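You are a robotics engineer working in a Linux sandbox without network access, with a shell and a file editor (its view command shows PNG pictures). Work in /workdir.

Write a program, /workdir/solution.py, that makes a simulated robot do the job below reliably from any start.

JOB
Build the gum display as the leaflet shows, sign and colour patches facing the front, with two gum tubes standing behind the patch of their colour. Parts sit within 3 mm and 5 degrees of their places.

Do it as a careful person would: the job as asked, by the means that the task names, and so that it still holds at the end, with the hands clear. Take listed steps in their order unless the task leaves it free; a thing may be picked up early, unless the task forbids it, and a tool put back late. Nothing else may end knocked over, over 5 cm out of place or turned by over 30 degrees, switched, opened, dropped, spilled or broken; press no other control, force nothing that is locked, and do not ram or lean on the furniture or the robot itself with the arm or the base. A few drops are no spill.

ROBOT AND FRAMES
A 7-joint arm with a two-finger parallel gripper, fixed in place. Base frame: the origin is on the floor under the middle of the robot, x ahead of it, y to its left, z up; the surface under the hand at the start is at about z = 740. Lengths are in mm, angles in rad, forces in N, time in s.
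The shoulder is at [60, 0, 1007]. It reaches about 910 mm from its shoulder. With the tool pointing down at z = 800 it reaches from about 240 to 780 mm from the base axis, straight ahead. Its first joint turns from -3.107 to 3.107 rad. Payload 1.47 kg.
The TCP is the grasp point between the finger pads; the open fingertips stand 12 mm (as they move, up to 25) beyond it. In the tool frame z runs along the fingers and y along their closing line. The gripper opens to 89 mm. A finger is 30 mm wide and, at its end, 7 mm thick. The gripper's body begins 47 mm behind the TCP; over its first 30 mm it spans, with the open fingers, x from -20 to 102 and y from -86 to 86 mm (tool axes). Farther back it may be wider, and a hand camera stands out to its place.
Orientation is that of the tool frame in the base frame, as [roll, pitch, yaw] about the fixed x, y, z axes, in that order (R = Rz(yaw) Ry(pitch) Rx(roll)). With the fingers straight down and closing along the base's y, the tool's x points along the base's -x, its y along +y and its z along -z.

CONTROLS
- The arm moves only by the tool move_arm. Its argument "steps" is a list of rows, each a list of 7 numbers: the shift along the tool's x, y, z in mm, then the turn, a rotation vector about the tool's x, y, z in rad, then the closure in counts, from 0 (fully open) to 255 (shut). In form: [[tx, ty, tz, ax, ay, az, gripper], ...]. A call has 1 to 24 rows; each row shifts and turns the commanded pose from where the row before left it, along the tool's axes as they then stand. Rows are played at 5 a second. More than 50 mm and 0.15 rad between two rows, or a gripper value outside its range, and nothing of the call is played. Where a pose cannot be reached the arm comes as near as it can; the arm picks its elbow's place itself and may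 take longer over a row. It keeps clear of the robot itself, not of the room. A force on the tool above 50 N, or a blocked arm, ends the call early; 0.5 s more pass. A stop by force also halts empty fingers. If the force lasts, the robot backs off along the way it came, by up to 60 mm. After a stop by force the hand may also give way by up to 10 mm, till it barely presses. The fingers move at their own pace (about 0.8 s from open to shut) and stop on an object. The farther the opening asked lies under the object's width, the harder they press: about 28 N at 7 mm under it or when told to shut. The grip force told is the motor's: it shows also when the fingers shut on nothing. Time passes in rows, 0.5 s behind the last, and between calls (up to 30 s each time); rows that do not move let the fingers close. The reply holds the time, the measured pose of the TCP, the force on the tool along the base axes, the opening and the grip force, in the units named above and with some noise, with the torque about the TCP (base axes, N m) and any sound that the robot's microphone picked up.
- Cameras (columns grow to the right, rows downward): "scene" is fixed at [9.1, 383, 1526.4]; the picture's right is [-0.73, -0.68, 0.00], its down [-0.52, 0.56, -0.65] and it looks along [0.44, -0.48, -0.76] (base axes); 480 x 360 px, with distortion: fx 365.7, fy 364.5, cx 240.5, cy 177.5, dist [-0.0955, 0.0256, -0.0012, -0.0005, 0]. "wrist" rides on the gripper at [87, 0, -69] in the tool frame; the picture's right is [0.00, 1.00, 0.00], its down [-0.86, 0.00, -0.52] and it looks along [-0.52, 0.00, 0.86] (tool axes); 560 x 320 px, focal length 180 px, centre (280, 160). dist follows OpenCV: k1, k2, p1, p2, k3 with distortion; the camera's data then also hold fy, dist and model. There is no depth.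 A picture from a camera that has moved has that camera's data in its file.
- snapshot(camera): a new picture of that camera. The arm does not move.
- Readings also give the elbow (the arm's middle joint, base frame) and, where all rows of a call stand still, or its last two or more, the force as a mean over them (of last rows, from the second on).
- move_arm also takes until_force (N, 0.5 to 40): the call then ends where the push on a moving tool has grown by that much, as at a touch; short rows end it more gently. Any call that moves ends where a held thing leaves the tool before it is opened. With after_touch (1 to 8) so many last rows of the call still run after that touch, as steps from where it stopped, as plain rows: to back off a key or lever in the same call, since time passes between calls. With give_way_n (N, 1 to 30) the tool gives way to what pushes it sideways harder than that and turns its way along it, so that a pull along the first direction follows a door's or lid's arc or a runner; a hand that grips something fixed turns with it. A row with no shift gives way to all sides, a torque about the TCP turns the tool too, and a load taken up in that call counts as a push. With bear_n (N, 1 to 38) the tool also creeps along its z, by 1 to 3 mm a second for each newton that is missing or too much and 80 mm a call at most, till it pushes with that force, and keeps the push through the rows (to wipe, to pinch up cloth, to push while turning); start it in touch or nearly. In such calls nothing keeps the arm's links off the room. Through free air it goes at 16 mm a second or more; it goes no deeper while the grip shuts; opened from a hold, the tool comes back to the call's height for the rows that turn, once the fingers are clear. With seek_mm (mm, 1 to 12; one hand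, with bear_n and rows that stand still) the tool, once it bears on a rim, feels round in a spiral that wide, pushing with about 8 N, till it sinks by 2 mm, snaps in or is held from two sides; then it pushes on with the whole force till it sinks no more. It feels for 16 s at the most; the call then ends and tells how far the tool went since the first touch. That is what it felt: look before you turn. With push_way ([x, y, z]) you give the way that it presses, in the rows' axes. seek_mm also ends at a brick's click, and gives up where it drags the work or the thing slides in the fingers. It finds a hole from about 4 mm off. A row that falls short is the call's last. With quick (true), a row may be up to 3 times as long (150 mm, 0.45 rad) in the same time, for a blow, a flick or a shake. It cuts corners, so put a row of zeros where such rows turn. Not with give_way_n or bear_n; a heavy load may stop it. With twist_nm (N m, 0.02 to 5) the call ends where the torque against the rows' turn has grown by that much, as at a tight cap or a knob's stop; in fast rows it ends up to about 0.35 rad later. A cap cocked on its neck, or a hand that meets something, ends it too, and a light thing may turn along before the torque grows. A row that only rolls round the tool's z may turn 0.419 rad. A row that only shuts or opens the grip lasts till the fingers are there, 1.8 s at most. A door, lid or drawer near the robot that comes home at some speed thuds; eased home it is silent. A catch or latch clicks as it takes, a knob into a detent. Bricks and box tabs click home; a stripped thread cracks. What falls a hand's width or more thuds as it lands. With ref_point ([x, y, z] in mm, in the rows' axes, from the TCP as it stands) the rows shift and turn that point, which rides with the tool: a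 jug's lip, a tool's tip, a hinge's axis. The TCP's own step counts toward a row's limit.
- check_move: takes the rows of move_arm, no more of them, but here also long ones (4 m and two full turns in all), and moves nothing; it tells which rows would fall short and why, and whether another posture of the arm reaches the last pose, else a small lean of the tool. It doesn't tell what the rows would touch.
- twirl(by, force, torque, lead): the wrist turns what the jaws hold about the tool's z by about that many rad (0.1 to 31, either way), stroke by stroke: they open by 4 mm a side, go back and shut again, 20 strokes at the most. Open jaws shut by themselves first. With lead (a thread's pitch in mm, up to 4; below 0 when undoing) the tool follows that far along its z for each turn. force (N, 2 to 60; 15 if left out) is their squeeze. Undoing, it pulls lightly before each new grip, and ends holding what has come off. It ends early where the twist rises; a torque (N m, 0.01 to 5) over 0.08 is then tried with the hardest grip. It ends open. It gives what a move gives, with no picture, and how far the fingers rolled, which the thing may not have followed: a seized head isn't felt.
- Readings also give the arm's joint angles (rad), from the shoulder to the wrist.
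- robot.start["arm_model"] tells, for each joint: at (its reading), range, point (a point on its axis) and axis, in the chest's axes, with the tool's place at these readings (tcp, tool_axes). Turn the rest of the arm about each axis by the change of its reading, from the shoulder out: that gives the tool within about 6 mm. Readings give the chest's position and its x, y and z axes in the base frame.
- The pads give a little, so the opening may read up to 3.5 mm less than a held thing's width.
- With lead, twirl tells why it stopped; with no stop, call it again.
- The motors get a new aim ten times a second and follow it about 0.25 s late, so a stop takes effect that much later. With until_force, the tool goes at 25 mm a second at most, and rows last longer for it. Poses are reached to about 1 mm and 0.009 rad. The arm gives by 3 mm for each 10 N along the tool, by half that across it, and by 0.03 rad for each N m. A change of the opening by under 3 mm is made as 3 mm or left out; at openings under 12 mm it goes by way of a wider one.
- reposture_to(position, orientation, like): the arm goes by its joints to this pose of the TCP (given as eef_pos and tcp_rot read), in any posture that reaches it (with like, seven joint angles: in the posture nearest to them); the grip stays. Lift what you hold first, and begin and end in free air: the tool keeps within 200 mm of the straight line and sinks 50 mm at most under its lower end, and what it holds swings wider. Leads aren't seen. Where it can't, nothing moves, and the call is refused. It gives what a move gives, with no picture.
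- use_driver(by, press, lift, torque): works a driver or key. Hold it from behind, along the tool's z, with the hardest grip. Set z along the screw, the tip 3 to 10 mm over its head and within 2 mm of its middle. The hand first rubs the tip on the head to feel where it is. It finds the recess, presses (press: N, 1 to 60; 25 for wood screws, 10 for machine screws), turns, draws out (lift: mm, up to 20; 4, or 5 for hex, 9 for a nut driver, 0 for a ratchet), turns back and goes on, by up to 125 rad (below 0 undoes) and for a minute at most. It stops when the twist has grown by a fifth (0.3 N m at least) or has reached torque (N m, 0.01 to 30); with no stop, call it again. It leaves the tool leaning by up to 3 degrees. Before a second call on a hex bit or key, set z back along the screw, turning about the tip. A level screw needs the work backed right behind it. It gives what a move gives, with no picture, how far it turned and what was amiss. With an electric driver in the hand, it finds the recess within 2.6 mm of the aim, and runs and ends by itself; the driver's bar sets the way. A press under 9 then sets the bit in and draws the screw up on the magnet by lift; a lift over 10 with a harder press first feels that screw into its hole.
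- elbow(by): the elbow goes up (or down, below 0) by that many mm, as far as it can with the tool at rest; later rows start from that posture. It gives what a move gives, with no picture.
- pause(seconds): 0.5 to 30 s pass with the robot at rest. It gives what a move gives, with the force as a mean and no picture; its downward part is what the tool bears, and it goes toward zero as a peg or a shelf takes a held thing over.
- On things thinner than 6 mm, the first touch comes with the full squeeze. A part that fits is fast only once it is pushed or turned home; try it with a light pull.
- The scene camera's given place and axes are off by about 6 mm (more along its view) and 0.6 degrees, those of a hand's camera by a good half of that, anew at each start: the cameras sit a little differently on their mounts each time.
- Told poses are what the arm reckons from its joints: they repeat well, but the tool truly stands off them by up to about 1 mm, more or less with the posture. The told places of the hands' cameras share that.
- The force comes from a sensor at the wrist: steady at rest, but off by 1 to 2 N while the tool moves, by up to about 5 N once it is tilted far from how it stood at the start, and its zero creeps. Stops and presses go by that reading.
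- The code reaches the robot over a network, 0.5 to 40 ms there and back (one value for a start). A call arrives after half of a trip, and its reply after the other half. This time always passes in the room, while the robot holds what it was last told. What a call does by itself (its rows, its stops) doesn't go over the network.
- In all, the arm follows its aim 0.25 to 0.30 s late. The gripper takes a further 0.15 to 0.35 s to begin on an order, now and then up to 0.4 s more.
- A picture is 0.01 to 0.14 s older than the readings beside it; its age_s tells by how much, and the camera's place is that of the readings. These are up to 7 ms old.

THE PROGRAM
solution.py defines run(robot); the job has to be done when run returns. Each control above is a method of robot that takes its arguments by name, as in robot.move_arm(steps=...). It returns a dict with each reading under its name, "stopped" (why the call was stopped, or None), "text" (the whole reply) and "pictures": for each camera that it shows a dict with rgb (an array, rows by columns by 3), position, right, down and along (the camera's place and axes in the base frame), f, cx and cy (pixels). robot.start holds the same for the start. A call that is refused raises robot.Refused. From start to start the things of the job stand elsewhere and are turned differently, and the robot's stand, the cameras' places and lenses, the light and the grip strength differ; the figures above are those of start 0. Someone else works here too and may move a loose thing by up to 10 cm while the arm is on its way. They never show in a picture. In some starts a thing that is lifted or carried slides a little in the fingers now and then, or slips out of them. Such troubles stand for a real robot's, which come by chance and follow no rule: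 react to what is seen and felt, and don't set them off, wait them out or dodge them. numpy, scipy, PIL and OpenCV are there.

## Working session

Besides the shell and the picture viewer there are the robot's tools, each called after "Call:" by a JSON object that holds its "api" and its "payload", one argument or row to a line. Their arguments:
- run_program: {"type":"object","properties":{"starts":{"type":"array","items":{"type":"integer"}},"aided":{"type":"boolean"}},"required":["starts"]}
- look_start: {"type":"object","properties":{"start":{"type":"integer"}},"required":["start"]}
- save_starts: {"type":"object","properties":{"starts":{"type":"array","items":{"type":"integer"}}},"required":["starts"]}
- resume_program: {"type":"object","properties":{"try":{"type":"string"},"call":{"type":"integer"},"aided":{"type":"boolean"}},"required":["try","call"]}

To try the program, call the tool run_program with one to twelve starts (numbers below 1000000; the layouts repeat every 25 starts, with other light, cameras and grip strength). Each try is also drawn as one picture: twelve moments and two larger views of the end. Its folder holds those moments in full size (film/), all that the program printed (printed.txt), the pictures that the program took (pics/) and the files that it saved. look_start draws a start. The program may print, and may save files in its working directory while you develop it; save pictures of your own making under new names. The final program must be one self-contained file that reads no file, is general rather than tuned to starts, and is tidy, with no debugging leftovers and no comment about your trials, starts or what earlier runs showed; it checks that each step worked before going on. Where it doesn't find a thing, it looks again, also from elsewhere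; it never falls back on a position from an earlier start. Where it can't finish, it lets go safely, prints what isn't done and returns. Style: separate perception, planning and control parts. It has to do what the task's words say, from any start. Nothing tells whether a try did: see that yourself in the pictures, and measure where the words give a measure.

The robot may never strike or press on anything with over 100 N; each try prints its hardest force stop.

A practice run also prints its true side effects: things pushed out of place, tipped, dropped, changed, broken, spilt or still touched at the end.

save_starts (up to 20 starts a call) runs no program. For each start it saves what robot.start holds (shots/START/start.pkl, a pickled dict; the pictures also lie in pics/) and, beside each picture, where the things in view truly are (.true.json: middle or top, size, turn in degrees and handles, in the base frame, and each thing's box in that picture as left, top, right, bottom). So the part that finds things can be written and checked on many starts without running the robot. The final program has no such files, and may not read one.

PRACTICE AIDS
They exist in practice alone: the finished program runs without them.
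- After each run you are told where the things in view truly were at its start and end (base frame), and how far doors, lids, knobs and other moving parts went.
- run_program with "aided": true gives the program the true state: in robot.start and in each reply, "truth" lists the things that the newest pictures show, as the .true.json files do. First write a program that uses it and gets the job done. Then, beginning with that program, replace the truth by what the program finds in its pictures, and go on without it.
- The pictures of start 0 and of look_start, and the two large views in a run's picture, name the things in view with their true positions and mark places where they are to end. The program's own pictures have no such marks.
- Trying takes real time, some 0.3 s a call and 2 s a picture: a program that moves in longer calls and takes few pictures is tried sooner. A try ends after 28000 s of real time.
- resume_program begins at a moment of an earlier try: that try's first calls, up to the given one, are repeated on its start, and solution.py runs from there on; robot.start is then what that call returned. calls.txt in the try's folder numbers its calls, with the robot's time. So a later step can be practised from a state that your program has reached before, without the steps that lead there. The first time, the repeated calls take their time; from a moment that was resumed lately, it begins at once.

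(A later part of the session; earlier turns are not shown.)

View /workdir/tmp/a.png

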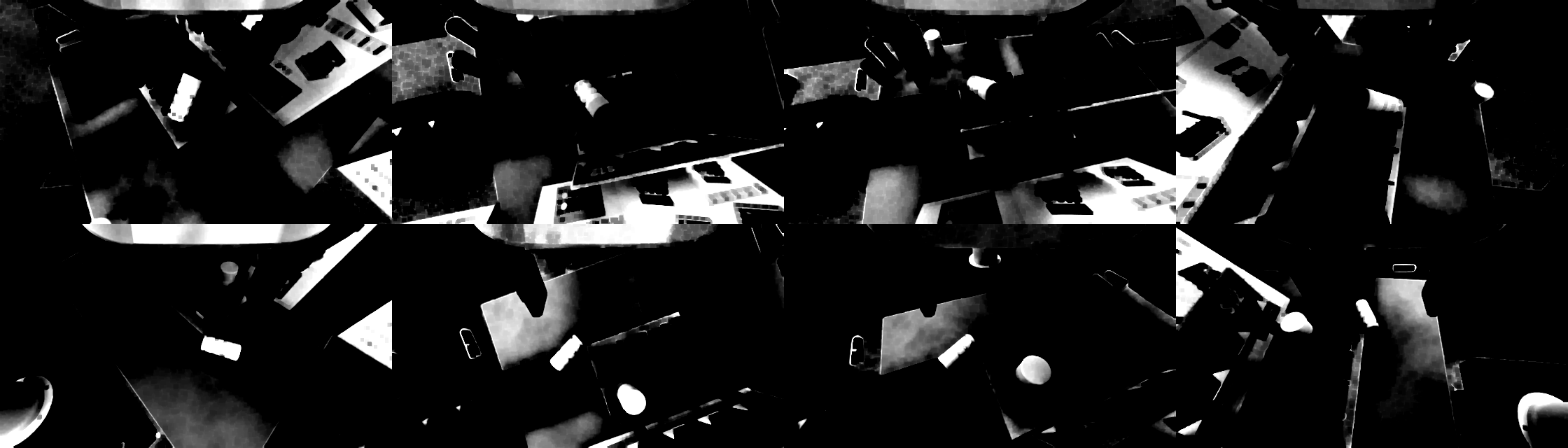

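```bash
cd /workdir && ls && wc -l src/*.py && cat tests.py && cat build.sh
```

```text
ab.py
ba1.py
ba2.py
ba3.py
ba4.py
build.sh
cases.py
devfit.py
devlib.py
dv.py
exp1.py
exp2.py
exp3.py
full.py
head_dev.py
kv.py
montage.py
pairs.py
pics
rs.py
runs
shots
solution.py
src
start0
sub.py
t_a.py
t_base.py
t_bias.py
t_c.py
t_d.py
t_drop.py
t_e.py
t_f.py
t_fa.py
t_fb.py
t_fc.py
t_fd.py
t_g.py
t_held.py
t_lr.py
t_lr2.py
t_ov.py
t_p.py
t_pa.py
t_pb.py
t_pl.py
t_plan.py
t_q.py
t_q2.py
t_q3.py
t_s.py
t_s2.py
t_sl.py
t_sl2.py
t_sl3.py
t_sl4.py
t_sl5.py
t_sl6.py
t_sl7.py
t_sl8.py
t_survey.py
t_tilt.py
t_tm.py
t_tm2.py
t_tu.py
t_tv.py
t_v.py
t_wh.py
t_wl.py
t_x.py
t_z.py
tests.py
tmp
   497 src/a_model.py
   276 src/b_edges.py
   335 src/c_find.py
   462 src/d_plan.py
   182 src/e_arm.py
   292 src/f_bench.py
   411 src/g_job.py
   100 src/z_dev.py
  2555 total
TESTS = []
FORCED = (3, 3)
#!/bin/bash
# dev build: full.py (with notes) -> solution.py ; "./build.sh final" strips the notes
cd /workdir; cat src/[a-g]_*.py > tmp/body.py
if [ "$1" = final ]; then grep -v '#DEV' tmp/body.py > solution.py; else cat tmp/body.py src/z_dev.py tests.py > full.py; cp full.py solution.py; fi
```

```bash
cd /workdir && cat src/a_model.py src/b_edges.py
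```

```text
"""Builds the gum display of the leaflet and stocks it with gum tubes.

The file has five parts: geometry and the shapes of the kit, perception, planning, control,
and the job itself. Lengths are in mm, angles in rad; a pose is a 4 x 4 matrix.
"""
from contextlib import suppress
from dataclasses import dataclass, field, replace
from functools import cached_property, lru_cache
from itertools import islice, product

import cv2
import numpy as np
from scipy.ndimage import gaussian_filter, gaussian_filter1d, map_coordinates
from scipy.optimize import least_squares, linear_sum_assignment
from scipy.spatial import ConvexHull, cKDTree
from scipy.spatial.transform import Rotation

cv2.setNumThreads(1)


class Trouble(Exception):
    """The job cannot go on."""


class Missing(Trouble):
    """A part is nowhere to be found."""


class Setback(Trouble):
    """A step did not work out, but can be begun again."""


class Bump(Setback):
    """The arm has met something where free air was expected."""


class OutOfReach(Setback):
    """The arm has fallen short of a pose."""


# ======================================================================================
# Geometry
# ======================================================================================

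X, Y, Z = np.eye(3)
HALF_TURN = np.diag([-1.0, -1.0, 1.0, 1.0])


def turn(vector):
    return Rotation.from_rotvec(np.asarray(vector, float)).as_matrix()


def pose(position=(0, 0, 0), rotation=None):
    matrix = np.eye(4)
    matrix[:3, 3] = position
    if rotation is not None:
        matrix[:3, :3] = rotation
    return matrix


def upright(position, yaw):
    return pose(position, turn(Z * yaw))


def inverse(frame):
    return pose(-frame[:3, :3].T @ frame[:3, 3], frame[:3, :3].T)


def carry(frame, points):
    return np.asarray(points, float) @ frame[:3, :3].T + frame[:3, 3]


def shifted(frame, shift):
    return pose(frame[:3, 3] + shift, frame[:3, :3])


def swung(frame, pivot, vector):
    """The frame after a turn about a point, both given in the outer frame."""
    return pose(pivot, turn(vector)) @ pose(-pivot) @ frame


def nudged(frame, twist):
    """The frame after a shift and a turn along its own axes."""
    return frame @ pose(twist[:3], turn(twist[3:]))


def offset(frame, other):
    """The twist that takes frame to other, along the axes of frame."""
    step = inverse(frame) @ other
    return np.r_[step[:3, 3], Rotation.from_matrix(step[:3, :3]).as_rotvec()]


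def separation(frame, other):
    """How far apart two poses are, with 0.01 rad counted as 1 mm."""
    return np.linalg.norm(offset(frame, other) * np.repeat([1, 100], 3))


def heading(frame):
    return np.arctan2(frame[1, 0], frame[0, 0])


def levelling(frame):
    """The least turn, as a vector, that makes one of the frame's axes vertical."""
    axis = frame[:3, np.abs(frame[2, :3]).argmax()]
    axis = axis * np.sign(axis[2])
    return unit(np.cross(axis, Z)) * np.arccos(min(axis[2], 1))


def wrapped(angle):
    return (angle + np.pi) % (2 * np.pi) - np.pi


def unit(vectors):
    return vectors / np.maximum(np.linalg.norm(vectors, axis=-1, keepdims=True), 1e-9)


def circle(radius, count, centre=(0, 0)):
    angles = 2 * np.pi * np.arange(count) / count
    return np.c_[np.cos(angles), np.sin(angles)] * radius + centre


def rectangle(x0, x1, y0, y1):
    return np.array([(x0, y0), (x1, y0), (x1, y1), (x0, y1)], float)


def extruded(outline, axis, level):
    """A flat outline as points in space, at the given level along the axis."""
    return np.insert(np.asarray(outline, float), axis, level, axis=1)


def prism(outline, axis, low, high):
    return np.vstack([extruded(outline, axis, low), extruded(outline, axis, high)])


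class Solid:
    """A convex body, held as its corners and its bounding planes."""

    def __init__(self, corners):
        self.corners = np.asarray(corners, float)
        planes = np.unique(np.round(ConvexHull(self.corners).equations, 5), axis=0)
        self.normals, self.levels = planes[:, :3], -planes[:, 3]

    def distance(self, points):
        """A lower bound of each point's distance from the solid; negative inside it."""
        return (points @ self.normals.T - self.levels).max(axis=1)

    def span(self, points, direction):
        """How far along the direction the line through each point enters and leaves the solid."""
        rate = self.normals @ direction
        rate = np.where(np.abs(rate) < 1e-6, 1e-6, rate)
        crossing = (self.levels - points @ self.normals.T) / rate
        return crossing[:, rate < 0].max(axis=1), crossing[:, rate > 0].min(axis=1)

    def blocks(self, eye, points, grow):
        """Which sight lines from the eye to the points cross the solid, grown by a margin."""
        gap = self.levels + grow - self.normals @ eye
        rate = (points - eye) @ self.normals.T
        crossing = gap / np.where(np.abs(rate) < 1e-9, 1e-9, rate)
        enter = np.where(rate < 0, crossing, 0).max(axis=1)
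        leave = np.where(rate >= 0, crossing, 1).min(axis=1)
        return np.maximum(enter, 0) < np.minimum(leave, 1)


class Shape:
    """A rigid thing: convex solids that fill it, and the edges that a camera may see."""

    SPACING = 1.25

    def __init__(self, colour=None, period=2 * np.pi):
        self.colour = colour
        self.period = period  # the turn about z after which its outline is the same; 0 if round
        self.solids = []
        self.edges = []

    def add_edge(self, start, end, face, other_face, kind="sharp"):
        """kind: 'sharp' has corners at its ends, 'arc' has none, 'round' shows only in profile."""
        self.edges.append((start, end, face, other_face, kind))

    def add_prism_edges(self, outline, axis, low, high, curved=False):
        """The edges of an anticlockwise outline that is drawn out along an axis."""
        along = np.eye(3)[axis]
        sides = np.roll(outline, -1, axis=0) - outline
        normals = extruded(unit(np.c_[sides[:, 1], -sides[:, 0]]), axis, 0)
        lower, upper = extruded(outline, axis, low), extruded(outline, axis, high)
        for i, normal in enumerate(normals):
            j = (i + 1) % len(outline)
            blunt = normal @ normals[j] > 0.35 and max(abs(normal[2]), abs(normals[j][2])) > 0.9
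            self.add_edge(lower[i], lower[j], -along, normal, "arc" if curved else "sharp")
            self.add_edge(upper[i], upper[j], along, normal, "arc" if curved else "sharp")
            self.add_edge(lower[j], upper[j], normal, normals[j], "round" if curved or blunt else "sharp")

    def add_opening(self, outline, height, curved=False):
        """The rim of a hole in a top face."""
        rim = extruded(outline, 2, height)
        for start, end in zip(rim, np.roll(rim, -1, axis=0)):
            self.add_edge(start, end, Z, Z, "arc" if curved else "sharp")

    @cached_property
    def hull(self):
        return Solid(np.vstack([solid.corners for solid in self.solids]))

    @cached_property
    def bounds(self):
        return self.hull.corners.min(axis=0), self.hull.corners.max(axis=0)

    @property
    def middle(self):
        return np.mean(self.bounds, axis=0)

    @property
    def size(self):
        return self.bounds[1] - self.bounds[0]

    @property
    def thin(self):
        return self.size.min() <= THICKNESS

    def turned(self, vector):
        """The pose that turns the shape about its middle."""
        return swung(pose(), self.middle, vector)

    @cached_property
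    def box(self):
        low, high = self.bounds
        return Solid(prism(rectangle(low[0], high[0], low[1], high[1]), 2, low[2], high[2]))

    @cached_property
    def samples(self):
        """Points along all edges, as a table of arrays."""
        rows = []
        for number, (start, end, face, other_face, kind) in enumerate(self.edges):
            length = np.linalg.norm(end - start)
            count = int(length / 2 / self.SPACING)
            if kind == "arc":
                number = -1 - round(start[2])
            for rank in range(-count, count + 1):
                along = rank * self.SPACING
                rows.append(((start + end) / 2 + along * (end - start) / length,
                             (end - start) / length, face, other_face, number, rank,
                             99.0 if kind == "arc" else length / 2 - abs(along), kind == "round"))
        names = "point tangent face other_face edge rank margin round".split()
        return {name: np.array(column) for name, column in zip(names, zip(*rows))}

    @cached_property
    def crown(self):
        """Points round the top faces, the angles of their normals, and a point on top, mid-way."""
        table = self.samples
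        faces = np.stack([table["face"], table["other_face"]])
        rows = np.flatnonzero((faces[..., 2].max(axis=0) > 0.9) & (np.abs(table["tangent"][:, 2]) < 0.4))
        rows = rows[table["point"][rows, 2] > self.top(table["point"][rows]) - 1]
        rows = rows[np.linspace(0, len(rows) - 1, min(len(rows), 80)).astype(int)]
        normals = np.arctan2(table["tangent"][rows, 0], -table["tangent"][rows, 1])
        spot = np.array([[4.5, 0, 0]] if self.bounds[1][0] > 5 else [[0, 9, 0]], float)
        return table["point"][rows], normals, spot[0] + Z * self.top(spot)

    def top(self, points):
        """The height of the hull's top over each of the points."""
        up = self.hull.normals[:, 2] > 0.5
        normals, levels = self.hull.normals[up], self.hull.levels[up]
        return ((levels - points[:, :2] @ normals[:, :2].T) / normals[:, 2]).min(axis=1)

    @cached_property
    def skin(self):
        """Points on the edges and across the faces of the solids, for clearance tests."""
        clouds = []
        for solid in self.solids:
            pairs = np.array(np.triu_indices(len(solid.corners), 1)).T
            for start, end in solid.corners[pairs]:
                clouds.append(np.linspace(start, end, int(np.linalg.norm(end - start) / 3) + 2))
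        cloud = np.vstack(clouds)
        depth = np.min([solid.distance(cloud) for solid in self.solids], axis=0)
        cloud = cloud[depth > -0.5]
        return cloud[np.unique(np.round(cloud / 2.5), axis=0, return_index=True)[1]]


@dataclass(eq=False)
class Body:
    """A shape at a pose. The lowest `sunk` mm of it are hidden in a rack."""
    name: str
    shape: Shape
    pose: np.ndarray
    sunk: float = -1.0

    @property
    def position(self):
        return self.pose[:3, 3]

    @property
    def kind(self):
        return self.name.split()[-1]

    @property
    def centre(self):
        return carry(self.pose, self.shape.middle)

    @property
    def corners(self):
        return carry(self.pose, self.shape.hull.corners)

    @property
    def stands(self):
        """Whether it is the right way up, if perhaps a little tilted."""
        return bool(self.pose[2, 2] > 0.98)

    @property
    def face(self):
        """The upper one of the two normals of its broadest sides."""
        normal = self.pose[:3, self.shape.size.argmin()]
        return normal if normal[2] >= 0 else -normal

    def at(self, new_pose):
        return replace(self, pose=new_pose)


def moved(bodies, frame, new_frame):
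    change = new_frame @ inverse(frame)
    return [body.at(change @ body.pose) for body in bodies]


def clearance(mover, bodies, shifts=((0, 0, 0),), reach=15):
    """The least gap, up to the reach, between a body and the others, when it is moved by each of the shifts."""
    back = inverse(mover.pose)
    cloud = np.vstack([carry(back @ body.pose, body.shape.skin) for body in bodies] + [np.full((1, 3), 999.0)])
    cloud = np.vstack([cloud - back[:3, :3] @ shift for shift in shifts])
    low, high = mover.shape.bounds
    cloud = cloud[((cloud > low - reach) & (cloud < high + reach)).all(axis=1)]
    return min(solid.distance(cloud).min(initial=reach) for solid in mover.shape.solids)


# ======================================================================================
# The kit, as the leaflet shows it
#
# The display's frame lies on top of the base, midway between its two slots: x points to
# the back, y to the left, z up. A part's frame lies in the middle of its underside and is
# parallel to the display's frame once the part is in place.
# ======================================================================================

THICKNESS = 5.0
NOTCH = 5.6
CHAMFER = 1.5
BASE_HEIGHT = 22.0
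BASE_FRONT, BASE_BACK, BASE_HALF_WIDTH = -72.0, 93.0, 113.7
SLOT_Y, SLOT_DEPTH = 95.0, 14.0
WALL_PITCH, LANE_PITCH = 48.0, 47.5
STEP_HEIGHT, DIVIDER_LEVEL = 28.0, 30.0
POST_X, POST_Y, POST_HEIGHT, SOCKET_DEPTH = 76.0, 75.0, 135.0, 14.0
FORK_DEPTH, SIGN_NOTCH = 18.0, 12.0
TUBE_RADIUS, TUBE_HEIGHT = 17.5, 76.0
RACK_FLOOR, RACK_DEPTH, POST_RACK_DEPTH = 4.0, 12.0, 18.0
LEVELS = np.array([0, RACK_FLOOR, RACK_FLOOR + RACK_DEPTH, BASE_HEIGHT, BASE_HEIGHT + STEP_HEIGHT])  # over the mat
LANES = LANE_PITCH * np.array([1.5, 0.5, -0.5, -1.5])
PATCH_HEIGHT = 23.0
FLAVOURS = ("teal", "orange", "purple", "white")


def notched_line(half_length, first, last, notches, width):
    """The upper or lower border of a plate; notches are pairs of place and inner level."""
    def level(place):
        return np.interp(place, (-half_length, half_length), (first, last))

    line = [(-half_length, first)]
    for place, inner in notches:
        left, right = place - width / 2, place + width / 2
        bevel = CHAMFER * np.sign(inner - level(place))
        line += [(left - CHAMFER, level(left - CHAMFER)), (left, level(left) + bevel), (left, inner),
                 (right, inner), (right, level(right) + bevel), (right + CHAMFER, level(right + CHAMFER))]
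    return np.array(line + [(half_length, last)], float)


def plate(colour, axis, length, heights, above=(), below=(), thickness=THICKNESS, notch=NOTCH):
    """An upright plate whose faces look along the axis, with notches from above and below."""
    top = notched_line(length / 2, *heights, above, notch)
    bottom = notched_line(length / 2, 0, 0, below, notch)
    shape = Shape(colour, np.pi if heights[0] == heights[1] else 2 * np.pi)
    shape.add_prism_edges(np.vstack([bottom, top[::-1]]), axis, -thickness / 2, thickness / 2)
    cuts = np.unique(np.r_[top[:, 0], bottom[:, 0]])
    for left, right in zip(cuts, cuts[1:]):
        strip = [(place, np.interp(place + inward, *line.T)) for line in (top, bottom)
                 for place, inward in ((left, 1e-4), (right, -1e-4))]
        shape.solids.append(Solid(prism(strip, axis, -thickness / 2, thickness / 2)))
    return shape


def wall(height):
    return plate("yellow", 0, 216, (height, height),
                 above=[(lane * LANE_PITCH, (height + 30) / 2) for lane in (-1, 0, 1)],
                 below=[(side * SLOT_Y, height / 2) for side in (-1, 1)])


def base_plate():
    shape = Shape("white")
    outline = rectangle(BASE_FRONT, BASE_BACK, -BASE_HALF_WIDTH, BASE_HALF_WIDTH)
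    shape.solids.append(Solid(prism(outline, 2, -BASE_HEIGHT, 0)))
< truncated lines 394-483 >
...k([circle(7.5, 6, corner) for corner in (pivot, elbow, joint)]), 8)]
    pieces = [prism(outline, 0, -half_width, half_width) for outline, half_width in pieces]
    if wedged:
        pieces[:3] = [np.vstack(pieces[:3])]
    shape.solids += [Solid(corners * (1, side, 1)) for corners in pieces for side in (-1, 1)]
    housing = np.vstack([extruded(rectangle(-26, 26, -51, 51), 2, -66), extruded(circle(44, 8), 2, -150)])
    wrist = prism(circle(48, 8), 2, -260, -150)
    electronics = prism(rectangle(-58, -30, -19, 19), 2, -130, -77)
    camera = prism([(30, -130), (110, -90), (103, -60), (75, -66), (30, -110)], 1, -20, 20)
    shape.solids += [Solid(corners) for corners in (housing, wrist, electronics, camera)]
    return shape


def hand(tool, opening, wedged=True):
    return Body("hand", hand_shape(int(round(opening)), wedged), tool)


# ======================================================================================
# Perception: pictures, and fitting known shapes to their edges
# ======================================================================================

HUES = {  # middle and half width of the hue in degrees, least saturation
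    "red": (2, 17, 0.42), "orange": (38, 17, 0.62), "yellow": (48, 15, 0.5),
    "teal": (162, 30, 0.35), "blue": (221, 24, 0.3), "purple": (298, 28, 0.3),
}


def ramp(value, zero, one):
    return np.clip((value - zero) / (one - zero), 0, 1)


def likeness(rgb, colour, grey):
    """How much each pixel looks like the colour, from 0 to 1; grey is the mat's colour."""
    balanced = np.float32(rgb * (grey.mean() / grey))
    hue, saturation, value = cv2.split(cv2.cvtColor(balanced, cv2.COLOR_RGB2HSV))
    if colour in HUES:
        middle, width, least = HUES[colour]
        apart = np.abs((hue - middle + 180) % 360 - 180)
        return ramp(apart, width, 0.6 * width) * ramp(saturation, 0.65 * least, least)
    brightness = np.log(np.maximum(value, 1) / grey.mean())
    if colour == "black":
        return ramp(brightness, -0.2, -1.0) * ramp(saturation, 0.6, 0.4)
    return ramp(brightness, -0.2, 0.35) * ramp(saturation, 0.35, 0.22)


def pixels(image, places):
    """The image's values at places between its pixels."""
    places = np.float32(places)
    grid = places.reshape(len(places), -1, 2)
    values = cv2.remap(image, grid[..., 0], grid[..., 1], cv2.INTER_LINEAR, borderMode=cv2.BORDER_REPLICATE)
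    return values.reshape(places.shape[:-1] + image.shape[2:])


def told_place(picture):
    axes = np.array([picture["right"], picture["down"], picture["along"]], float).T
    return pose(picture["position"], Rotation.from_matrix(axes).as_matrix())


class View:
    """A picture with its camera's pose (x right, y down, z along) and the hand that shows in it."""

    LIP = 44  # rows of the hand camera's picture that its housing may cover

    def __init__(self, picture, place, hand_body=None, grey=None):
        self.rgb = np.float32(picture["rgb"])
        self.focal = np.array([picture["f"], picture.get("fy", picture["f"])])
        self.centre = np.array([picture["cx"], picture["cy"]]) - 0.5
        self.lens = picture.get("dist")
        self.place = place
        self.hand = hand_body
        self.grey = np.median(self.rgb.reshape(-1, 3), axis=0) if grey is None else grey
        self.maps = {}

    @property
    def eye(self):
        return self.place[:3, 3]

    @cached_property
    def tones(self):
        """The picture on a scale on which dark and bright edges have a like contrast."""
        return 16 * np.sqrt(self.rgb + 8)

    def likeness(self, colour):
        if colour not in self.maps:
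            self.maps[colour] = likeness(cv2.GaussianBlur(self.rgb, (0, 0), 0.6), colour, self.grey)
        return self.maps[colour]

    def project(self, points):
        """The pixels of points, and whether they lie in the picture."""
        local = carry(inverse(self.place), points)
        flat = local[..., :2] / np.maximum(local[..., 2:], 1.0)
        spread = (flat ** 2).sum(axis=-1, keepdims=True)
        inside = local[..., 2] > 10
        if self.lens is not None:
            k1, k2, p1, p2, k3 = self.lens
            inside &= spread[..., 0] < 1.2 * ((self.centre / self.focal) ** 2).sum() + 0.2
            flat = (flat * (1 + spread * (k1 + spread * (k2 + spread * k3)) + 2 * flat @ [[p2], [p1]])
                    + spread * [p2, p1])
        places = flat * self.focal + self.centre
        size = np.array(self.rgb.shape[1::-1]) - (0, self.LIP if self.hand else 0)
        return places, inside & ((places > 2) & (places < size - 3)).all(axis=-1)

    def pull(self, points, normals):
        """How many pixels each point moves along its normal for a mm along x, y and z."""
        local = carry(inverse(self.place), points)
        flat = normals * self.focal / local[:, 2:]
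        return np.c_[flat, -(flat * local[:, :2]).sum(axis=1) / local[:, 2]] @ self.place[:3, :3].T

    def hides(self, body, points, grow):
        """Which of the points the body covers."""
        back = inverse(body.pose)
        eye, local = carry(back, self.eye), carry(back, points)
        near = np.flatnonzero(body.shape.box.blocks(eye, local, grow))
        hidden = np.zeros(len(points), bool)
        for solid in body.shape.solids:
            if len(near) and solid.distance(eye[None])[0] > 3 + grow or grow < 0:
                hidden[near] |= solid.blocks(eye, local[near], grow)
        return hidden

    def covered(self, bodies, margin):
        """1 where the picture shows one of the bodies or lies within that many pixels of one."""
        mask = np.zeros(self.rgb.shape[:2], np.float32)
        for body in bodies:
            for solid in body.shape.solids:
                corners = carry(body.pose, solid.corners)
                if ((corners - self.eye) @ self.place[:3, 2]).min() > 10:
                    outline = np.int32(np.clip(self.project(corners)[0], -3000, 3000))
                    cv2.fillConvexPoly(mask, cv2.convexHull(outline), 1)
        return cv2.dilate(mask, np.ones((2 * margin + 1,) * 2, np.uint8))

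    @cached_property
    def open_pixels(self):
        """1 where the picture shows something else than the hand."""
        return 1 - self.covered([self.hand] * bool(self.hand), 6)


class Traces:
    """Points on the edges of a body that a view should show, with the picture across each."""

    STEP = 0.25

    def __init__(self, view, body, scenery, reach, spacing=3.5):
        self.view = view
        table = body.shape.samples
        sight = carry(inverse(body.pose), view.eye) - table["point"]
        shown = [(table[face] * sight).sum(axis=1) > 0 for face in ("face", "other_face")]
        profile = shown[0] != shown[1]
        rows = np.flatnonzero((profile | shown[0] & ~table["round"]) & (table["point"][:, 2] > body.sunk))
        points = carry(body.pose, table["point"][rows])
        places, inside = view.project(points)
        inside[inside] = ~view.hides(body, points[inside], -0.05)
        for other in scenery + [view.hand] * bool(view.hand):
            inside[inside] = ~view.hides(other, points[inside], 1.2)
        rows, points, places = rows[inside], points[inside], places[inside]

        axes = body.pose[:3, :3]
        run = (view.project(points + 0.1 * table["tangent"][rows] @ axes.T)[0] - places) * 10
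        scale = np.linalg.norm(run, axis=1)
        normals = unit(np.c_[-run[:, 1], run[:, 0]])
        outward = (table["face"][rows] + table["other_face"][rows]) @ axes.T
        normals[(view.pull(points, normals) * outward).sum(axis=1) < 0] *= -1
        stride = np.maximum(np.round(spacing / (Shape.SPACING * scale + 1e-3)), 1)
        keep = (table["rank"][rows] % stride == 0) & (table["margin"][rows] * scale > 1.6)
        self.crowded = self._crowded(places, normals, table["edge"][rows])[keep]
        self.points, self.places, self.normals = points[keep], places[keep], normals[keep]
        self.profile = profile[rows][keep]
        self.trust = self._trust(self.normals, table["edge"][rows][keep])
        self.steps = np.arange(-reach - 2, reach + 2.01, self.STEP)
        self.strength = self._strength(body.shape.colour) if len(self) else np.zeros((0, len(self.steps)))

    def __len__(self):
        return len(self.points)

    @staticmethod
    def _crowded(places, normals, edges):
        """Points with another edge so close beside them that the two blur into one."""
        crowded = np.zeros(len(places), bool)
        first, second = cKDTree(places).query_pairs(3.5, output_type="ndarray").T
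        apart = np.abs(((places[first] - places[second]) * normals[first]).sum(axis=1))
        parallel = np.abs((normals[first] * normals[second]).sum(axis=1)) > 0.9
        close = (edges[first] != edges[second]) & parallel & (apart > 0.45) & (apart < 2.2)
        crowded[first[close]] = crowded[second[close]] = True
        return crowded

    @staticmethod
    def _trust(normals, edges):
        """A weight for each point: the points of one straight stretch share their errors."""
        stretch = 16 * edges + np.rint(np.arctan2(normals[:, 1], normals[:, 0]) * 4 / np.pi) % 8
        _, member, size = np.unique(stretch, return_inverse=True, return_counts=True)
        return 1 / (1 + size[member] / 6)

    def _strength(self, colour):
        """The contrast at each step along the normals, where the body's colour lies inside."""
        line = self.places[:, None] + self.steps[:, None] * self.normals[:, None]
        beside = np.c_[-self.normals[:, 1], self.normals[:, 0]][:, None]
        tones = np.mean([pixels(self.view.tones, line + k * beside) for k in (-1, 0, 1)], axis=0)
        slope = gaussian_filter1d(tones, 0.6 / self.STEP, axis=1, order=1) / self.STEP
        strength = np.linalg.norm(slope, axis=2)
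        if colour in HUES:
            inner = pixels(self.view.likeness(colour), line - 1.5 * self.normals[:, None])
            strength *= gaussian_filter1d(ramp(inner, 0.0, 0.3), 1.5 / self.STEP, axis=1) > 0.25
        return strength

    def peaks(self, reach, about=0.0):
        """For each point the step to the best edge within reach of about, and whether there is one."""
        middle = self.strength[:, 1:-1]
        summit = (middle >= self.strength[:, :-2]) & (middle > self.strength[:, 2:]) & (middle > 4.5)
        summit &= (self.strength[:, :-2] > 0) & (self.strength[:, 2:] > 0)
        steps = self.steps[1:-1] - np.reshape(about, (-1, 1))
        merit = np.where(summit & (np.abs(steps) <= reach), middle * np.exp(-(steps / reach) ** 2), 0)
        best, row = merit.argmax(axis=1) + 1, np.arange(len(self))
        left, top, right = (self.strength[row, best + k] for k in (-1, 0, 1))
        fine = (left - right) / (2 * np.minimum(left - 2 * top + right, -1e-6))
        return self.steps[best] + self.STEP * np.clip(fine, -1, 1), merit.max(axis=1, initial=0) > 0

    def slopes(self, frame):
        """How far each point moves across its edge for a twist of the frame that carries it."""
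        pull = self.view.pull(self.points, self.normals)
        return np.c_[pull @ frame[:3, :3], np.cross(self.points - frame[:3, 3], pull) @ frame[:3, :3]]


def robust_step(slopes, misses, trust, drift, spread, scale):
    """The least-squares step for edge misses with outliers, and for a prior on each unknown."""
    step = np.zeros(len(spread))
    for width in scale * np.array([4, 2, 1.5, 1, 1, 1]):
        weights = trust / (1 + ((misses - slopes @ step) / width) ** 2) ** 2 / 0.35 ** 2
        normal = slopes.T @ (slopes * weights[:, None]) + np.diag(1 / spread ** 2)
        step = np.linalg.solve(normal, slopes.T @ (weights * misses) - drift / spread ** 2)
    return step, np.linalg.inv(normal)


@dataclass
class Fit:
    pose: np.ndarray
    support: float      # the share of edge points found, with weight on those that run crosswise
    count: int          # how many edge points were found
    expected: int       # how many should have shown
    doubt: np.ndarray   # the covariance of the pose, as a twist along its own axes


def trace_all(views, bodies, scenery, reach, spacing=3.5):
    traces = [Traces(view, body, [other for other in bodies if other is not body] + scenery, reach, spacing)
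              for view in views for body in bodies]
    return [trace for trace in traces if len(trace)]


def search(views, bodies, scenery, frame, ranges, reach):
    """The frame at which the bodies' edges gather most contrast, out of a grid of twists.

    ranges maps an axis of the twist to the values to try on it."""
    traces = trace_all(views, bodies, scenery, reach, spacing=6)
    if not traces:
        return frame
    grid = np.stack(np.meshgrid(*ranges.values(), indexing="ij"), axis=-1).reshape(-1, len(ranges))
    score = np.zeros(len(grid))
    for trace in traces:
        strength = gaussian_filter1d(trace.strength / (trace.strength + 10), 0.6 / Traces.STEP, axis=1)
        strength[:, [0, -1]] = np.median(strength)
        places = (trace.slopes(frame)[:, list(ranges)] @ grid.T - trace.steps[0]) / Traces.STEP
        columns = np.clip(np.rint(places).astype(int), 0, len(trace.steps) - 1)
        score += np.take_along_axis(strength, columns, axis=1).sum(axis=0)
    twist = np.zeros(6)
    twist[list(ranges)] = grid[score.argmax()]
    return nudged(frame, twist)


def fit(views, bodies, scenery, frame, spread, start=None, reaches=(2.5, 1.5, 1.2)):
    """Moves bodies that are fixed to a frame till their edges lie on those in the views.

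    spread tells how far the frame is expected to lie from where it is given. Blur makes
    outlines look a little wider or narrower than they are; that swell is a seventh unknown."""
    spread, current = np.asarray(spread, float), frame if start is None else start
    for reach in reaches:
        traces = trace_all(views, moved(bodies, frame, current), scenery, reach)
        if not traces:
            return Fit(current, 0.0, 0, 0, np.diag(spread ** 2))
        misses, found = (np.concatenate(column) for column in zip(*(t.peaks(reach) for t in traces)))
        slopes = np.vstack([np.c_[trace.slopes(current), trace.profile] for trace in traces])
        trust = np.concatenate([trace.trust for trace in traces])
        clear = ~np.concatenate([trace.crowded for trace in traces])
        use = found & clear
        step, doubt = robust_step(slopes[use], misses[use], trust[use], np.r_[offset(frame, current), 0],
                                  np.r_[spread, 0.4], reach / 2.5)
        current = nudged(current, step[:6])
        good = use & (np.abs(misses - slopes @ step) < 0.85)
        says = (unit(slopes[:, :3]) ** 2)[:, :2]
        says = np.c_[says > 2 * says[:, ::-1], np.ones(len(says))]
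        shares = (good @ says + 1) / (clear @ says + 2)
        count, expected, support = int(good.sum()), int(clear.sum()), float(shares[2] + shares.min()) / 2
        SHARES[:] = shares  #DEV
    return Fit(current, support, count, expected, doubt[:6, :6])
```

```bash
cd /workdir && cat src/c_find.py
```

```text
# ======================================================================================
# Perception: finding things
# ======================================================================================

class Chart:
    """Views laid flat onto level slices of a square region, to spot the tops of upright things."""

    def __init__(self, views, centre, radius, cell=2.0):
        self.views, self.cell, self.ballots = views, cell, {}
        ticks = np.arange(-radius, radius + cell, cell)
        self.ground = np.stack(np.meshgrid(ticks, ticks, indexing="ij"), axis=-1) + centre[:2]

    def slice(self, colour, height):
        """Per cell: the likeness to the colour, and the direction of edges beside that colour.

        The direction is a complex number with twice the angle of the edge's normal."""
        points = np.dstack([self.ground, np.full(self.ground.shape[:2], height)])
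        seen, like, edges = 0, 0, 0
        for view in self.views:
            places, inside = view.project(points)
            steepness = unit(view.eye - points)[..., 2]
            weight = inside * pixels(view.open_pixels, places) * ramp(steepness, 0.4, 0.7)
            tones = pixels(view.tones, places)
            slope = cv2.Sobel(tones, -1, 0, 1, scale=1 / 8) + 1j * cv2.Sobel(tones, -1, 1, 0, scale=1 / 8)
            near = pixels(view.likeness(colour), places)
            edge = (slope ** 2).sum(axis=2) / ((np.abs(slope) ** 2).sum(axis=2) + 7 ** 2)
            seen, like = seen + weight, like + weight * near
            edges = edges + weight * edge * cv2.dilate(near, np.ones((5, 5), np.uint8))
        seen = np.maximum(seen, min(1.5, 0.7 * len(self.views)))
        return like / seen, np.complex64(gaussian_filter(edges / seen, 0.6))

    def votes(self, shape, floor):
        """The places of the shape's top, its yaws, and how well each pair fits the edges."""
        points, normals, probe = shape.crown
        levels, layer = np.unique(np.round((points[:, 2] - probe[2]) / 6) * 6 + probe[2], return_inverse=True)
        likes, edges = zip(*(self.slice(shape.colour, floor + level) for level in levels))
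        cells = np.argwhere(likes[np.abs(levels - probe[2]).argmin()] > 0.25)
        border = int(np.linalg.norm(points - probe, axis=1).max() / self.cell) + 2
        edges = np.pad(np.array(edges), ((0, 0), (border, border), (border, border)))
        yaws = np.arange(0, shape.period, min(2 / border, 0.1)) if shape.period else np.zeros(1)
        origins = np.ravel_multi_index((0, *(cells + border).T), edges.shape)[:, None]
        scores = []
        for yaw in yaws:
            steps = np.rint((points - probe) @ turn(Z * yaw).T / self.cell).astype(int)
            strides = (layer * edges.shape[1] + steps[:, 0]) * edges.shape[2] + steps[:, 1]
            directions = np.complex64(np.exp(-2j * (normals + yaw)) / len(points))
            scores.append((edges.ravel()[origins + strides] @ directions).real)
        return extruded(self.ground[tuple(cells.T)], 2, floor + probe[2]), yaws, np.array(scores)

    def candidates(self, shape, floor, count, taken=()):
        """The likeliest poses of a shape that stands at the floor's height, away from known bodies."""
        if (shape, floor) not in self.ballots:
            self.ballots[shape, floor] = self.votes(shape, floor)
        places, yaws, scores = self.ballots[shape, floor]
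        scores, poses = scores.copy(), []
        for body in taken:
            scores[:, body.shape.box.distance(carry(inverse(body.pose), places)) < 8] = 0
        while len(poses) < count and scores.max(initial=0) > 0.06:
            row, column = np.unravel_index(scores.argmax(), scores.shape)
            poses.append(upright(places[column], yaws[row]) @ pose(-shape.crown[2]))
            alike = np.abs(wrapped(yaws - yaws[row])) < 1.6
            scores[np.ix_(alike, np.linalg.norm(places - places[column], axis=1) < 14)] = 0
        return poses

    def find(self, name, mat, known):
        """The best fit of an upright part of that name that isn't known yet, or None."""
        shape, (lift, sunk) = SHAPES[name], footing(name)
        best, body = 0.42, None
        for guess in self.candidates(shape, mat + lift, 3, known):
            views = sorted(self.views, key=lambda view: np.linalg.norm(view.eye - guess[:3, 3]))[:6]
            trial = Body(name, shape, guess, sunk)
            result = locate(views, trial, known, 4)
            note("   ", name, result.pose[:3, 3], np.degrees(heading(result.pose)), result.support, result.count)  #DEV
            trial = trial.at(result.pose)
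            if result.support > best and result.count > 25 and not any(overlap(trial, other) for other in known):
                best, body = result.support, trial
        return body


def overlap(body, other):
    """Whether two bodies claim the same room."""
    inner = carry(body.pose, 0.2 * body.shape.middle + 0.8 * body.shape.skin[::5])
    return (other.shape.hull.distance(carry(inverse(other.pose), inner)) < 3).mean() > 0.1


def locate(views, body, scenery, slack, rise=0.2):
    """Fits an upright body whose place is known to within the slack, and its height to within the rise."""
    span = np.abs(body.shape.bounds[1][:2]).max()
    steps = np.linspace(-slack, slack, 2 * int(slack / 1.2) + 1)
    ranges = {0: steps, 1: steps}
    if body.shape.period:
        ranges[5] = np.linspace(-1, 1, 11) * min(slack / span, 0.15)
    scale = max(view.focal[0] / np.linalg.norm(view.eye - body.position) for view in views)
    start = search(views, [body], scenery, body.pose, ranges, np.ceil(2 * slack * scale) + 2)
    spread = (slack, slack, rise, 0.002, 0.002, slack / span if body.shape.period else 1e-4)
    return fit(views, [body], scenery, body.pose, spread, start)


class Haze:
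    """The room round a point, with how well the views agree on colours that no known thing explains."""

    CELL, RADIUS, HEIGHT = 3.0, 210.0, 180.0

    def __init__(self, views, colours, known, floor_point):
        self.corner = floor_point - (self.RADIUS, self.RADIUS, 3 * self.CELL)
        counts = np.int32(np.array([2 * self.RADIUS, 2 * self.RADIUS, self.HEIGHT]) / self.CELL)
        points = np.moveaxis(np.indices(counts), 0, -1) * self.CELL + self.corner
        parts, sums = [body for body in known if body.shape is not BASE], 0
        for view in views:
            like = ramp(np.max([view.likeness(colour) for colour in colours], axis=0), 0, 0.4 if "black" in colours else 1)
            alike, cover = view.covered([body for body in parts if body.shape.colour in colours], 2), view.covered(parts, 1)
            if BASE.colour in colours:
                alike = np.maximum(alike, view.covered([body for body in known if body.shape is BASE], 2) - cover)
            say = view.open_pixels * (1 - alike) * np.maximum(1 - cover, like)
            places, inside = view.project(points)
            sums = sums + inside[..., None] * pixels(np.dstack([say * like, say]), places)
        self.density = np.pad(((sums[..., 0] / np.maximum(sums[..., 1], 2)) ** 3)[1:-1, 1:-1, 3:-1],
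                              ((1, 1), (1, 1), (3, 1)))
        ground = np.full(counts[:2], floor_point[2])
        for body in known:
            top = body.corners[:, 2].max()
            local = carry(inverse(body.pose), extruded(points[:, :, 0, :2].reshape(-1, 2), 2, body.centre[2]))
            under = body.shape.box.distance(local).reshape(ground.shape) < 25
            ground[under] = np.maximum(ground[under], top)
        self.headroom = points[..., 2] - ground[..., None]

    def scores(self, probes, places, rotations):
        """For each pose, how much denser the haze is at the probes' first half than at their second."""
        cells = (probes @ rotations.as_matrix().transpose(0, 2, 1) + places[:, None] - self.corner) / self.CELL
        values = map_coordinates(self.density, np.moveaxis(cells, -1, 0), order=1)
        afloat = map_coordinates(self.headroom, (places - self.corner).T / self.CELL, order=0, mode="nearest") > 42
        return values @ np.repeat([2, -2], len(probes) // 2) / len(probes) - afloat

    def candidates(self, shape, count, chains=300):
        """The likeliest poses of the shape, by many random climbs from where the haze is dense."""
        random, cells = np.random.default_rng(0), np.argwhere((self.density > 0.35) & (self.headroom < 42))
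        if not len(cells):
            return []
        table = shape.samples
        rows = random.choice(len(table["point"]), 90)
        points, outward = table["point"][rows] - shape.middle, unit(table["face"] + table["other_face"])[rows]
        probes = np.vstack([points - 3 * outward, points + 8 * outward])
        flips = Rotation.from_rotvec(np.pi * np.vstack([np.zeros((12, 3)), np.eye(3), np.eye(3)[shape.size.argmax()] / 2]))
        places = random.choice(cells, 40 * chains) * self.CELL + self.corner
        rotations = Rotation.from_quat(random.normal(size=(len(places), 4)))
        scores = self.scores(probes, places, rotations)
        best = np.argsort(-scores)[:chains]
        places, rotations, scores = places[best], rotations[best], scores[best]
        for stride in np.geomspace(9, 0.7, 260):
            steps = random.normal(0, stride, (chains, 6)) * (random.random((chains, 6)) < 0.5)
            moves = places + rotations.apply(steps[:, :3])
            turns = rotations * flips[random.integers(len(flips), size=chains)] * Rotation.from_rotvec(steps[:, 3:] / 30)
            trials = self.scores(probes, moves, turns)
            better = trials > scores
            places[better], scores[better] = moves[better], trials[better]
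            rotations = Rotation.from_quat(np.where(better[:, None], turns.as_quat(), rotations.as_quat()))
        poses = []
        for index in np.argsort(-scores):
            guess = pose(places[index], rotations[index].as_matrix()) @ pose(-shape.middle)
            if len(poses) < count and scores[index] > 0.1 and not any(same_pose(shape, guess, other) for other in poses):
                poses.append(guess)
                note("    guess", places[index], guess[:3, 2], scores[index])  #DEV
        return poses


def same_pose(shape, frame, other):
    """Whether the shape looks much the same at both poses."""
    alike = np.diag(frame[:3, :3].T @ other[:3, :3])
    near = np.linalg.norm(carry(frame, shape.middle) - carry(other, shape.middle)) < 12
    return near and alike[2] > 0.95 and (not shape.period or (abs(alike[0]) if shape.period < 4 else alike[0]) > 0.95)


def settle(views, body, known):
    """The fit of a body that may lie in any way near its given pose."""
    spread = (5, 5, 5, 0.12, 0.12, 0.12 if body.shape.period else 1e-4)
    return fit(views, [body], known, body.pose @ pose(body.shape.middle), spread, reaches=(5, 3, 2, 1.5, 1.2))


def supported(body, others, floor):
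    """Whether the body rests on the floor or touches one of the others."""
    corners = body.corners
    gaps = [other.shape.hull.distance(carry(inverse(other.pose), corners)).min() for other in others]
    return min(gaps + [corners[:, 2].min() - floor, clearance(body, others)]) < 5


def find_fallen(views, former, known, floor_point):
    """The part in whatever pose it has come to rest, or None; in doubt, the pose most like its former one."""
    shape, best, part, free_fit = former.shape, 0.0, None, None
    colours = [shape.colour] + ["teal"] * (former.kind == "sign")
    kin = [body for body in known if body.kind == former.kind]
    alike = [body for body in kin if body.shape.colour == shape.colour]
    guesses = [former.pose] + [rack.pose for rack in kin if not rack.shape.colour]
    guesses += Haze(views, colours, known, floor_point).candidates(shape, 10)
    chart = Chart(views, floor_point, Haze.RADIUS)
    for level in LEVELS[1:]:
        guesses += chart.candidates(shape, floor_point[2] + level - 2, 1, alike)
    for guess in guesses:
        if guess[2, 2] < -0.5 and former.kind in ("tube", "block", "sign"):  # their outlines hardly have an up and down
            guess = guess @ shape.turned(np.pi * X)
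        result = settle(views, Body(former.name, shape, guess), known)
        trial = Body(former.name, shape, result.pose @ pose(-shape.middle))
        merit = result.support ** 3 * result.count * (1 + 0.04 * trial.pose[:3, 2] @ former.pose[:3, 2])
        note("    fallen", trial.centre, trial.pose[:3, 2], result.support, result.count, result.expected)  #DEV
        if result.support > 0.62 and result.count > 40 and merit > best:
            if supported(trial, known, floor_point[2]) and not any(overlap(trial, other) for other in alike):
                best, part, free_fit = merit, trial, result
    if part and not shape.period and part.pose[2, 2] < 0.8:
        part.pose = lying_tube(views, part, known)
    if part and (tilt := np.linalg.norm(levelling(part.pose))) < 0.3:
        flat, result = levelled(views, part, known, floor_point[2] + LEVELS)
        note("    tilt", np.degrees(tilt), free_fit.count, result.count, free_fit.support, result.support)  #DEV
        if tilt < 0.03 or result.count > 0.93 * free_fit.count or result.support > free_fit.support:
            return flat
    return part


def levelled(views, part, known, levels):
    """The part as resting on a face, on one of the levels if it is near one, and the fit of that."""
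    frame = pose(part.centre)
    part = moved([part], frame, pose(part.centre, turn(levelling(part.pose))))[0]
    rise = min(levels - part.corners[:, 2].min(), key=abs)
    note("    rise", rise)  #DEV
    part = part.at(shifted(part.pose, Z * rise * (abs(rise) < 2.5)))
    result = fit(views, [part], known, frame, (2, 2, 0.1, 1e-5, 1e-5, 0.02))
    return moved([part], frame, result.pose)[0], result


def lying_tube(views, tube, known):
    """The tube's pose with its y axis level, and its foot at the end that is printed dark."""
    axis = tube.pose[:3, 2]
    level = unit(np.cross(Z, axis))
    frame = pose(tube.position, np.c_[np.cross(level, axis), level, axis])
    arc = TUBE_RADIUS * np.array([(-np.cos(angle), np.sin(angle)) for angle in np.linspace(-0.9, 0.9, 13)])
    foot, cap = (carry(frame, prism(arc, 2, low, low + 3)) for low in (3, TUBE_HEIGHT - 6))
    contrast = 0.0
    for view in views:
        ends = [pixels(view.tones, view.project(end)[0]).mean(axis=1) for end in (foot, cap)]
        hidden = np.any([view.hides(body, end, 1.0) for body in known + [view.hand] for end in (foot, cap)], axis=0)
        contrast += (ends[1] - ends[0]) @ ~hidden
    note("    tube ends", contrast)  #DEV
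    return frame if contrast > 0 else frame @ tube.shape.turned(np.pi * X)


def calibrate(sightings, mount, display):
    """The hand camera's pose on the tool and the display's pose that best explain the sightings.

    A sighting is a pose of the tool with the fit of the base in a picture taken from there."""
    arm_doubt = np.diag(np.repeat([0.3, 0.001], 3) ** 2)
    whiteners = [np.linalg.inv(np.linalg.cholesky(2 * seen.doubt + arm_doubt)) for _, seen in sightings]

    def misses(unknowns):
        new_mount, new_display = nudged(mount, unknowns[:6]), nudged(display, unknowns[6:])
        rows = [unknowns[:6] / np.repeat([3.5, 0.007], 3), new_display[2, :2] / 0.001]
        for (tool, seen), whitener in zip(sightings, whiteners):
            rows.append(whitener @ offset(seen.pose, tool @ mount @ inverse(tool @ new_mount) @ new_display))
        return np.concatenate(rows)

    best = least_squares(misses, np.zeros(12), loss="soft_l1", f_scale=2, x_scale=np.tile(np.repeat([1, 0.005], 3), 2))
    note("calibration", best.x[:6] * [1, 1, 1, 1e3, 1e3, 1e3], "rms", np.sqrt(np.mean(misses(best.x) ** 2)))  #DEV
    return nudged(mount, best.x[:6]), nudged(display, best.x[6:])


def mat_colour(views, display):
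    """The colour of the mat round the base, by which the other colours are judged."""
    ring = carry(display, [(x, y, -BASE_HEIGHT) for x in (BASE_FRONT - 20, BASE_BACK + 20) for y in range(-100, 101, 5)])
    return np.median(np.vstack([pixels(view.rgb, places)[inside]
                                for view in views for places, inside in [view.project(ring)]]), axis=0)


def face_colours(view, body, scenery, points, colours):
    """How much the given points of a body look like each of the colours, or None if they don't show."""
    points = carry(body.pose, points)
    places, shown = view.project(points)
    for other in scenery + [body, view.hand]:
        shown &= ~view.hides(other, points, -0.2 if other is body else 1.0)
    if shown.mean() < 0.3:
        return None
    return np.array([pixels(view.likeness(colour), places[shown]).mean() for colour in colours])


def read_patches(view, wall, scenery):
    """The colours of the low wall's patches from left to right, if its front shows them all."""
    scores = []
    for lane in LANES:
        patch = [(-THICKNESS / 2, lane + y, PATCH_HEIGHT + z) for y in np.linspace(-13, 13, 9) for z in (-5, -2, 2, 5)]
        scores.append(face_colours(view, wall, scenery, patch, FLAVOURS))
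    if any(score is None for score in scores):
        return None
    note("patches", np.array(scores))  #DEV
    rows, columns = linear_sum_assignment(np.array(scores), maximize=True)
    if np.sort(np.array(scores)[rows, columns])[1] < 0.15:
        return None
    return [FLAVOURS[column] for column in columns]


def read_print(view, sign, scenery):
    """Whether the sign's print is "upright" or "inverted" by where its zigzag border is; None on its back."""
    middle, top = (face_colours(view, sign, scenery, [(-1.5, y, z) for y in range(-95, 96, 3) for z in band], ["teal"])
                   for band in ((22, 30, 42, 50), (62, 64, 66)))
    note("sign green", middle, top)  #DEV
    if middle is None or top is None or middle[0] < 0.2:
        return None
    return "upright" if top[0] > 0.6 * middle[0] else "inverted"


def slide_between(before, after, held):
    """How far a held body has slid down in the fingers from one view to the other, by the look of its top."""
    shape, across = held.shape, unit(held.pose[1, :3] * (1, 1, 0))
    if shape.period:
        across = across.round()
    along = np.cross(Z, across)
    ticks = np.arange(-1, 1, 0.005) * ((shape.hull.corners @ along).max() + 6)
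    sides = np.linspace(-1, 1, 11) * min((shape.hull.corners @ across).max() + 1.5, 6)
    grid = ticks[:, None, None] * along + sides[:, None] * across
    grid[..., 2] = shape.top(grid.reshape(-1, 3)).reshape(grid.shape[:2])
    slides = np.r_[0, np.arange(-5, 30, 0.25)]
    places, shown = before.project(carry(before.hand.pose @ held.pose, grid) - slides[:, None, None, None] * Z)
    shown = (shown & shown[0]).all(axis=2)

    def features(view, spots):
        tones = pixels(view.tones, spots)[..., 3:8, :].mean(axis=-2)
        step = ticks[1] - ticks[0]
        slope = np.linalg.norm(gaussian_filter1d(tones, 0.6 / step, axis=1, order=1), axis=-1) / step
        slope = slope / (slope + 8)
        return shown * (slope - gaussian_filter1d(slope, 4 / step, axis=1)), pixels(view.likeness(shape.colour), spots)

    (old, old_colour), (new, new_colour) = features(before, places[:1]), features(after, places)
    match = (old * new).sum(axis=1) / np.sqrt((old ** 2).sum(axis=1) * (new ** 2).sum(axis=1) + 1e-6)
    change = (shown * ((new_colour - old_colour) ** 2).mean(axis=2)).sum(axis=1) / (shown.sum(axis=1) + 1)
    matt = shape.colour in HUES and held.kind != "tube"  # glare can wash out the colour of a tube's lid
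    merit = match - 5 * change * matt - 0.003 * np.abs(slides) - 0.2 * (np.abs(slides) > 1)
    note("   slide", slides[merit.argmax()], match[merit.argmax()], merit.max() - merit[0])  #DEV
    return max(slides[merit.argmax()], 0.0)
```

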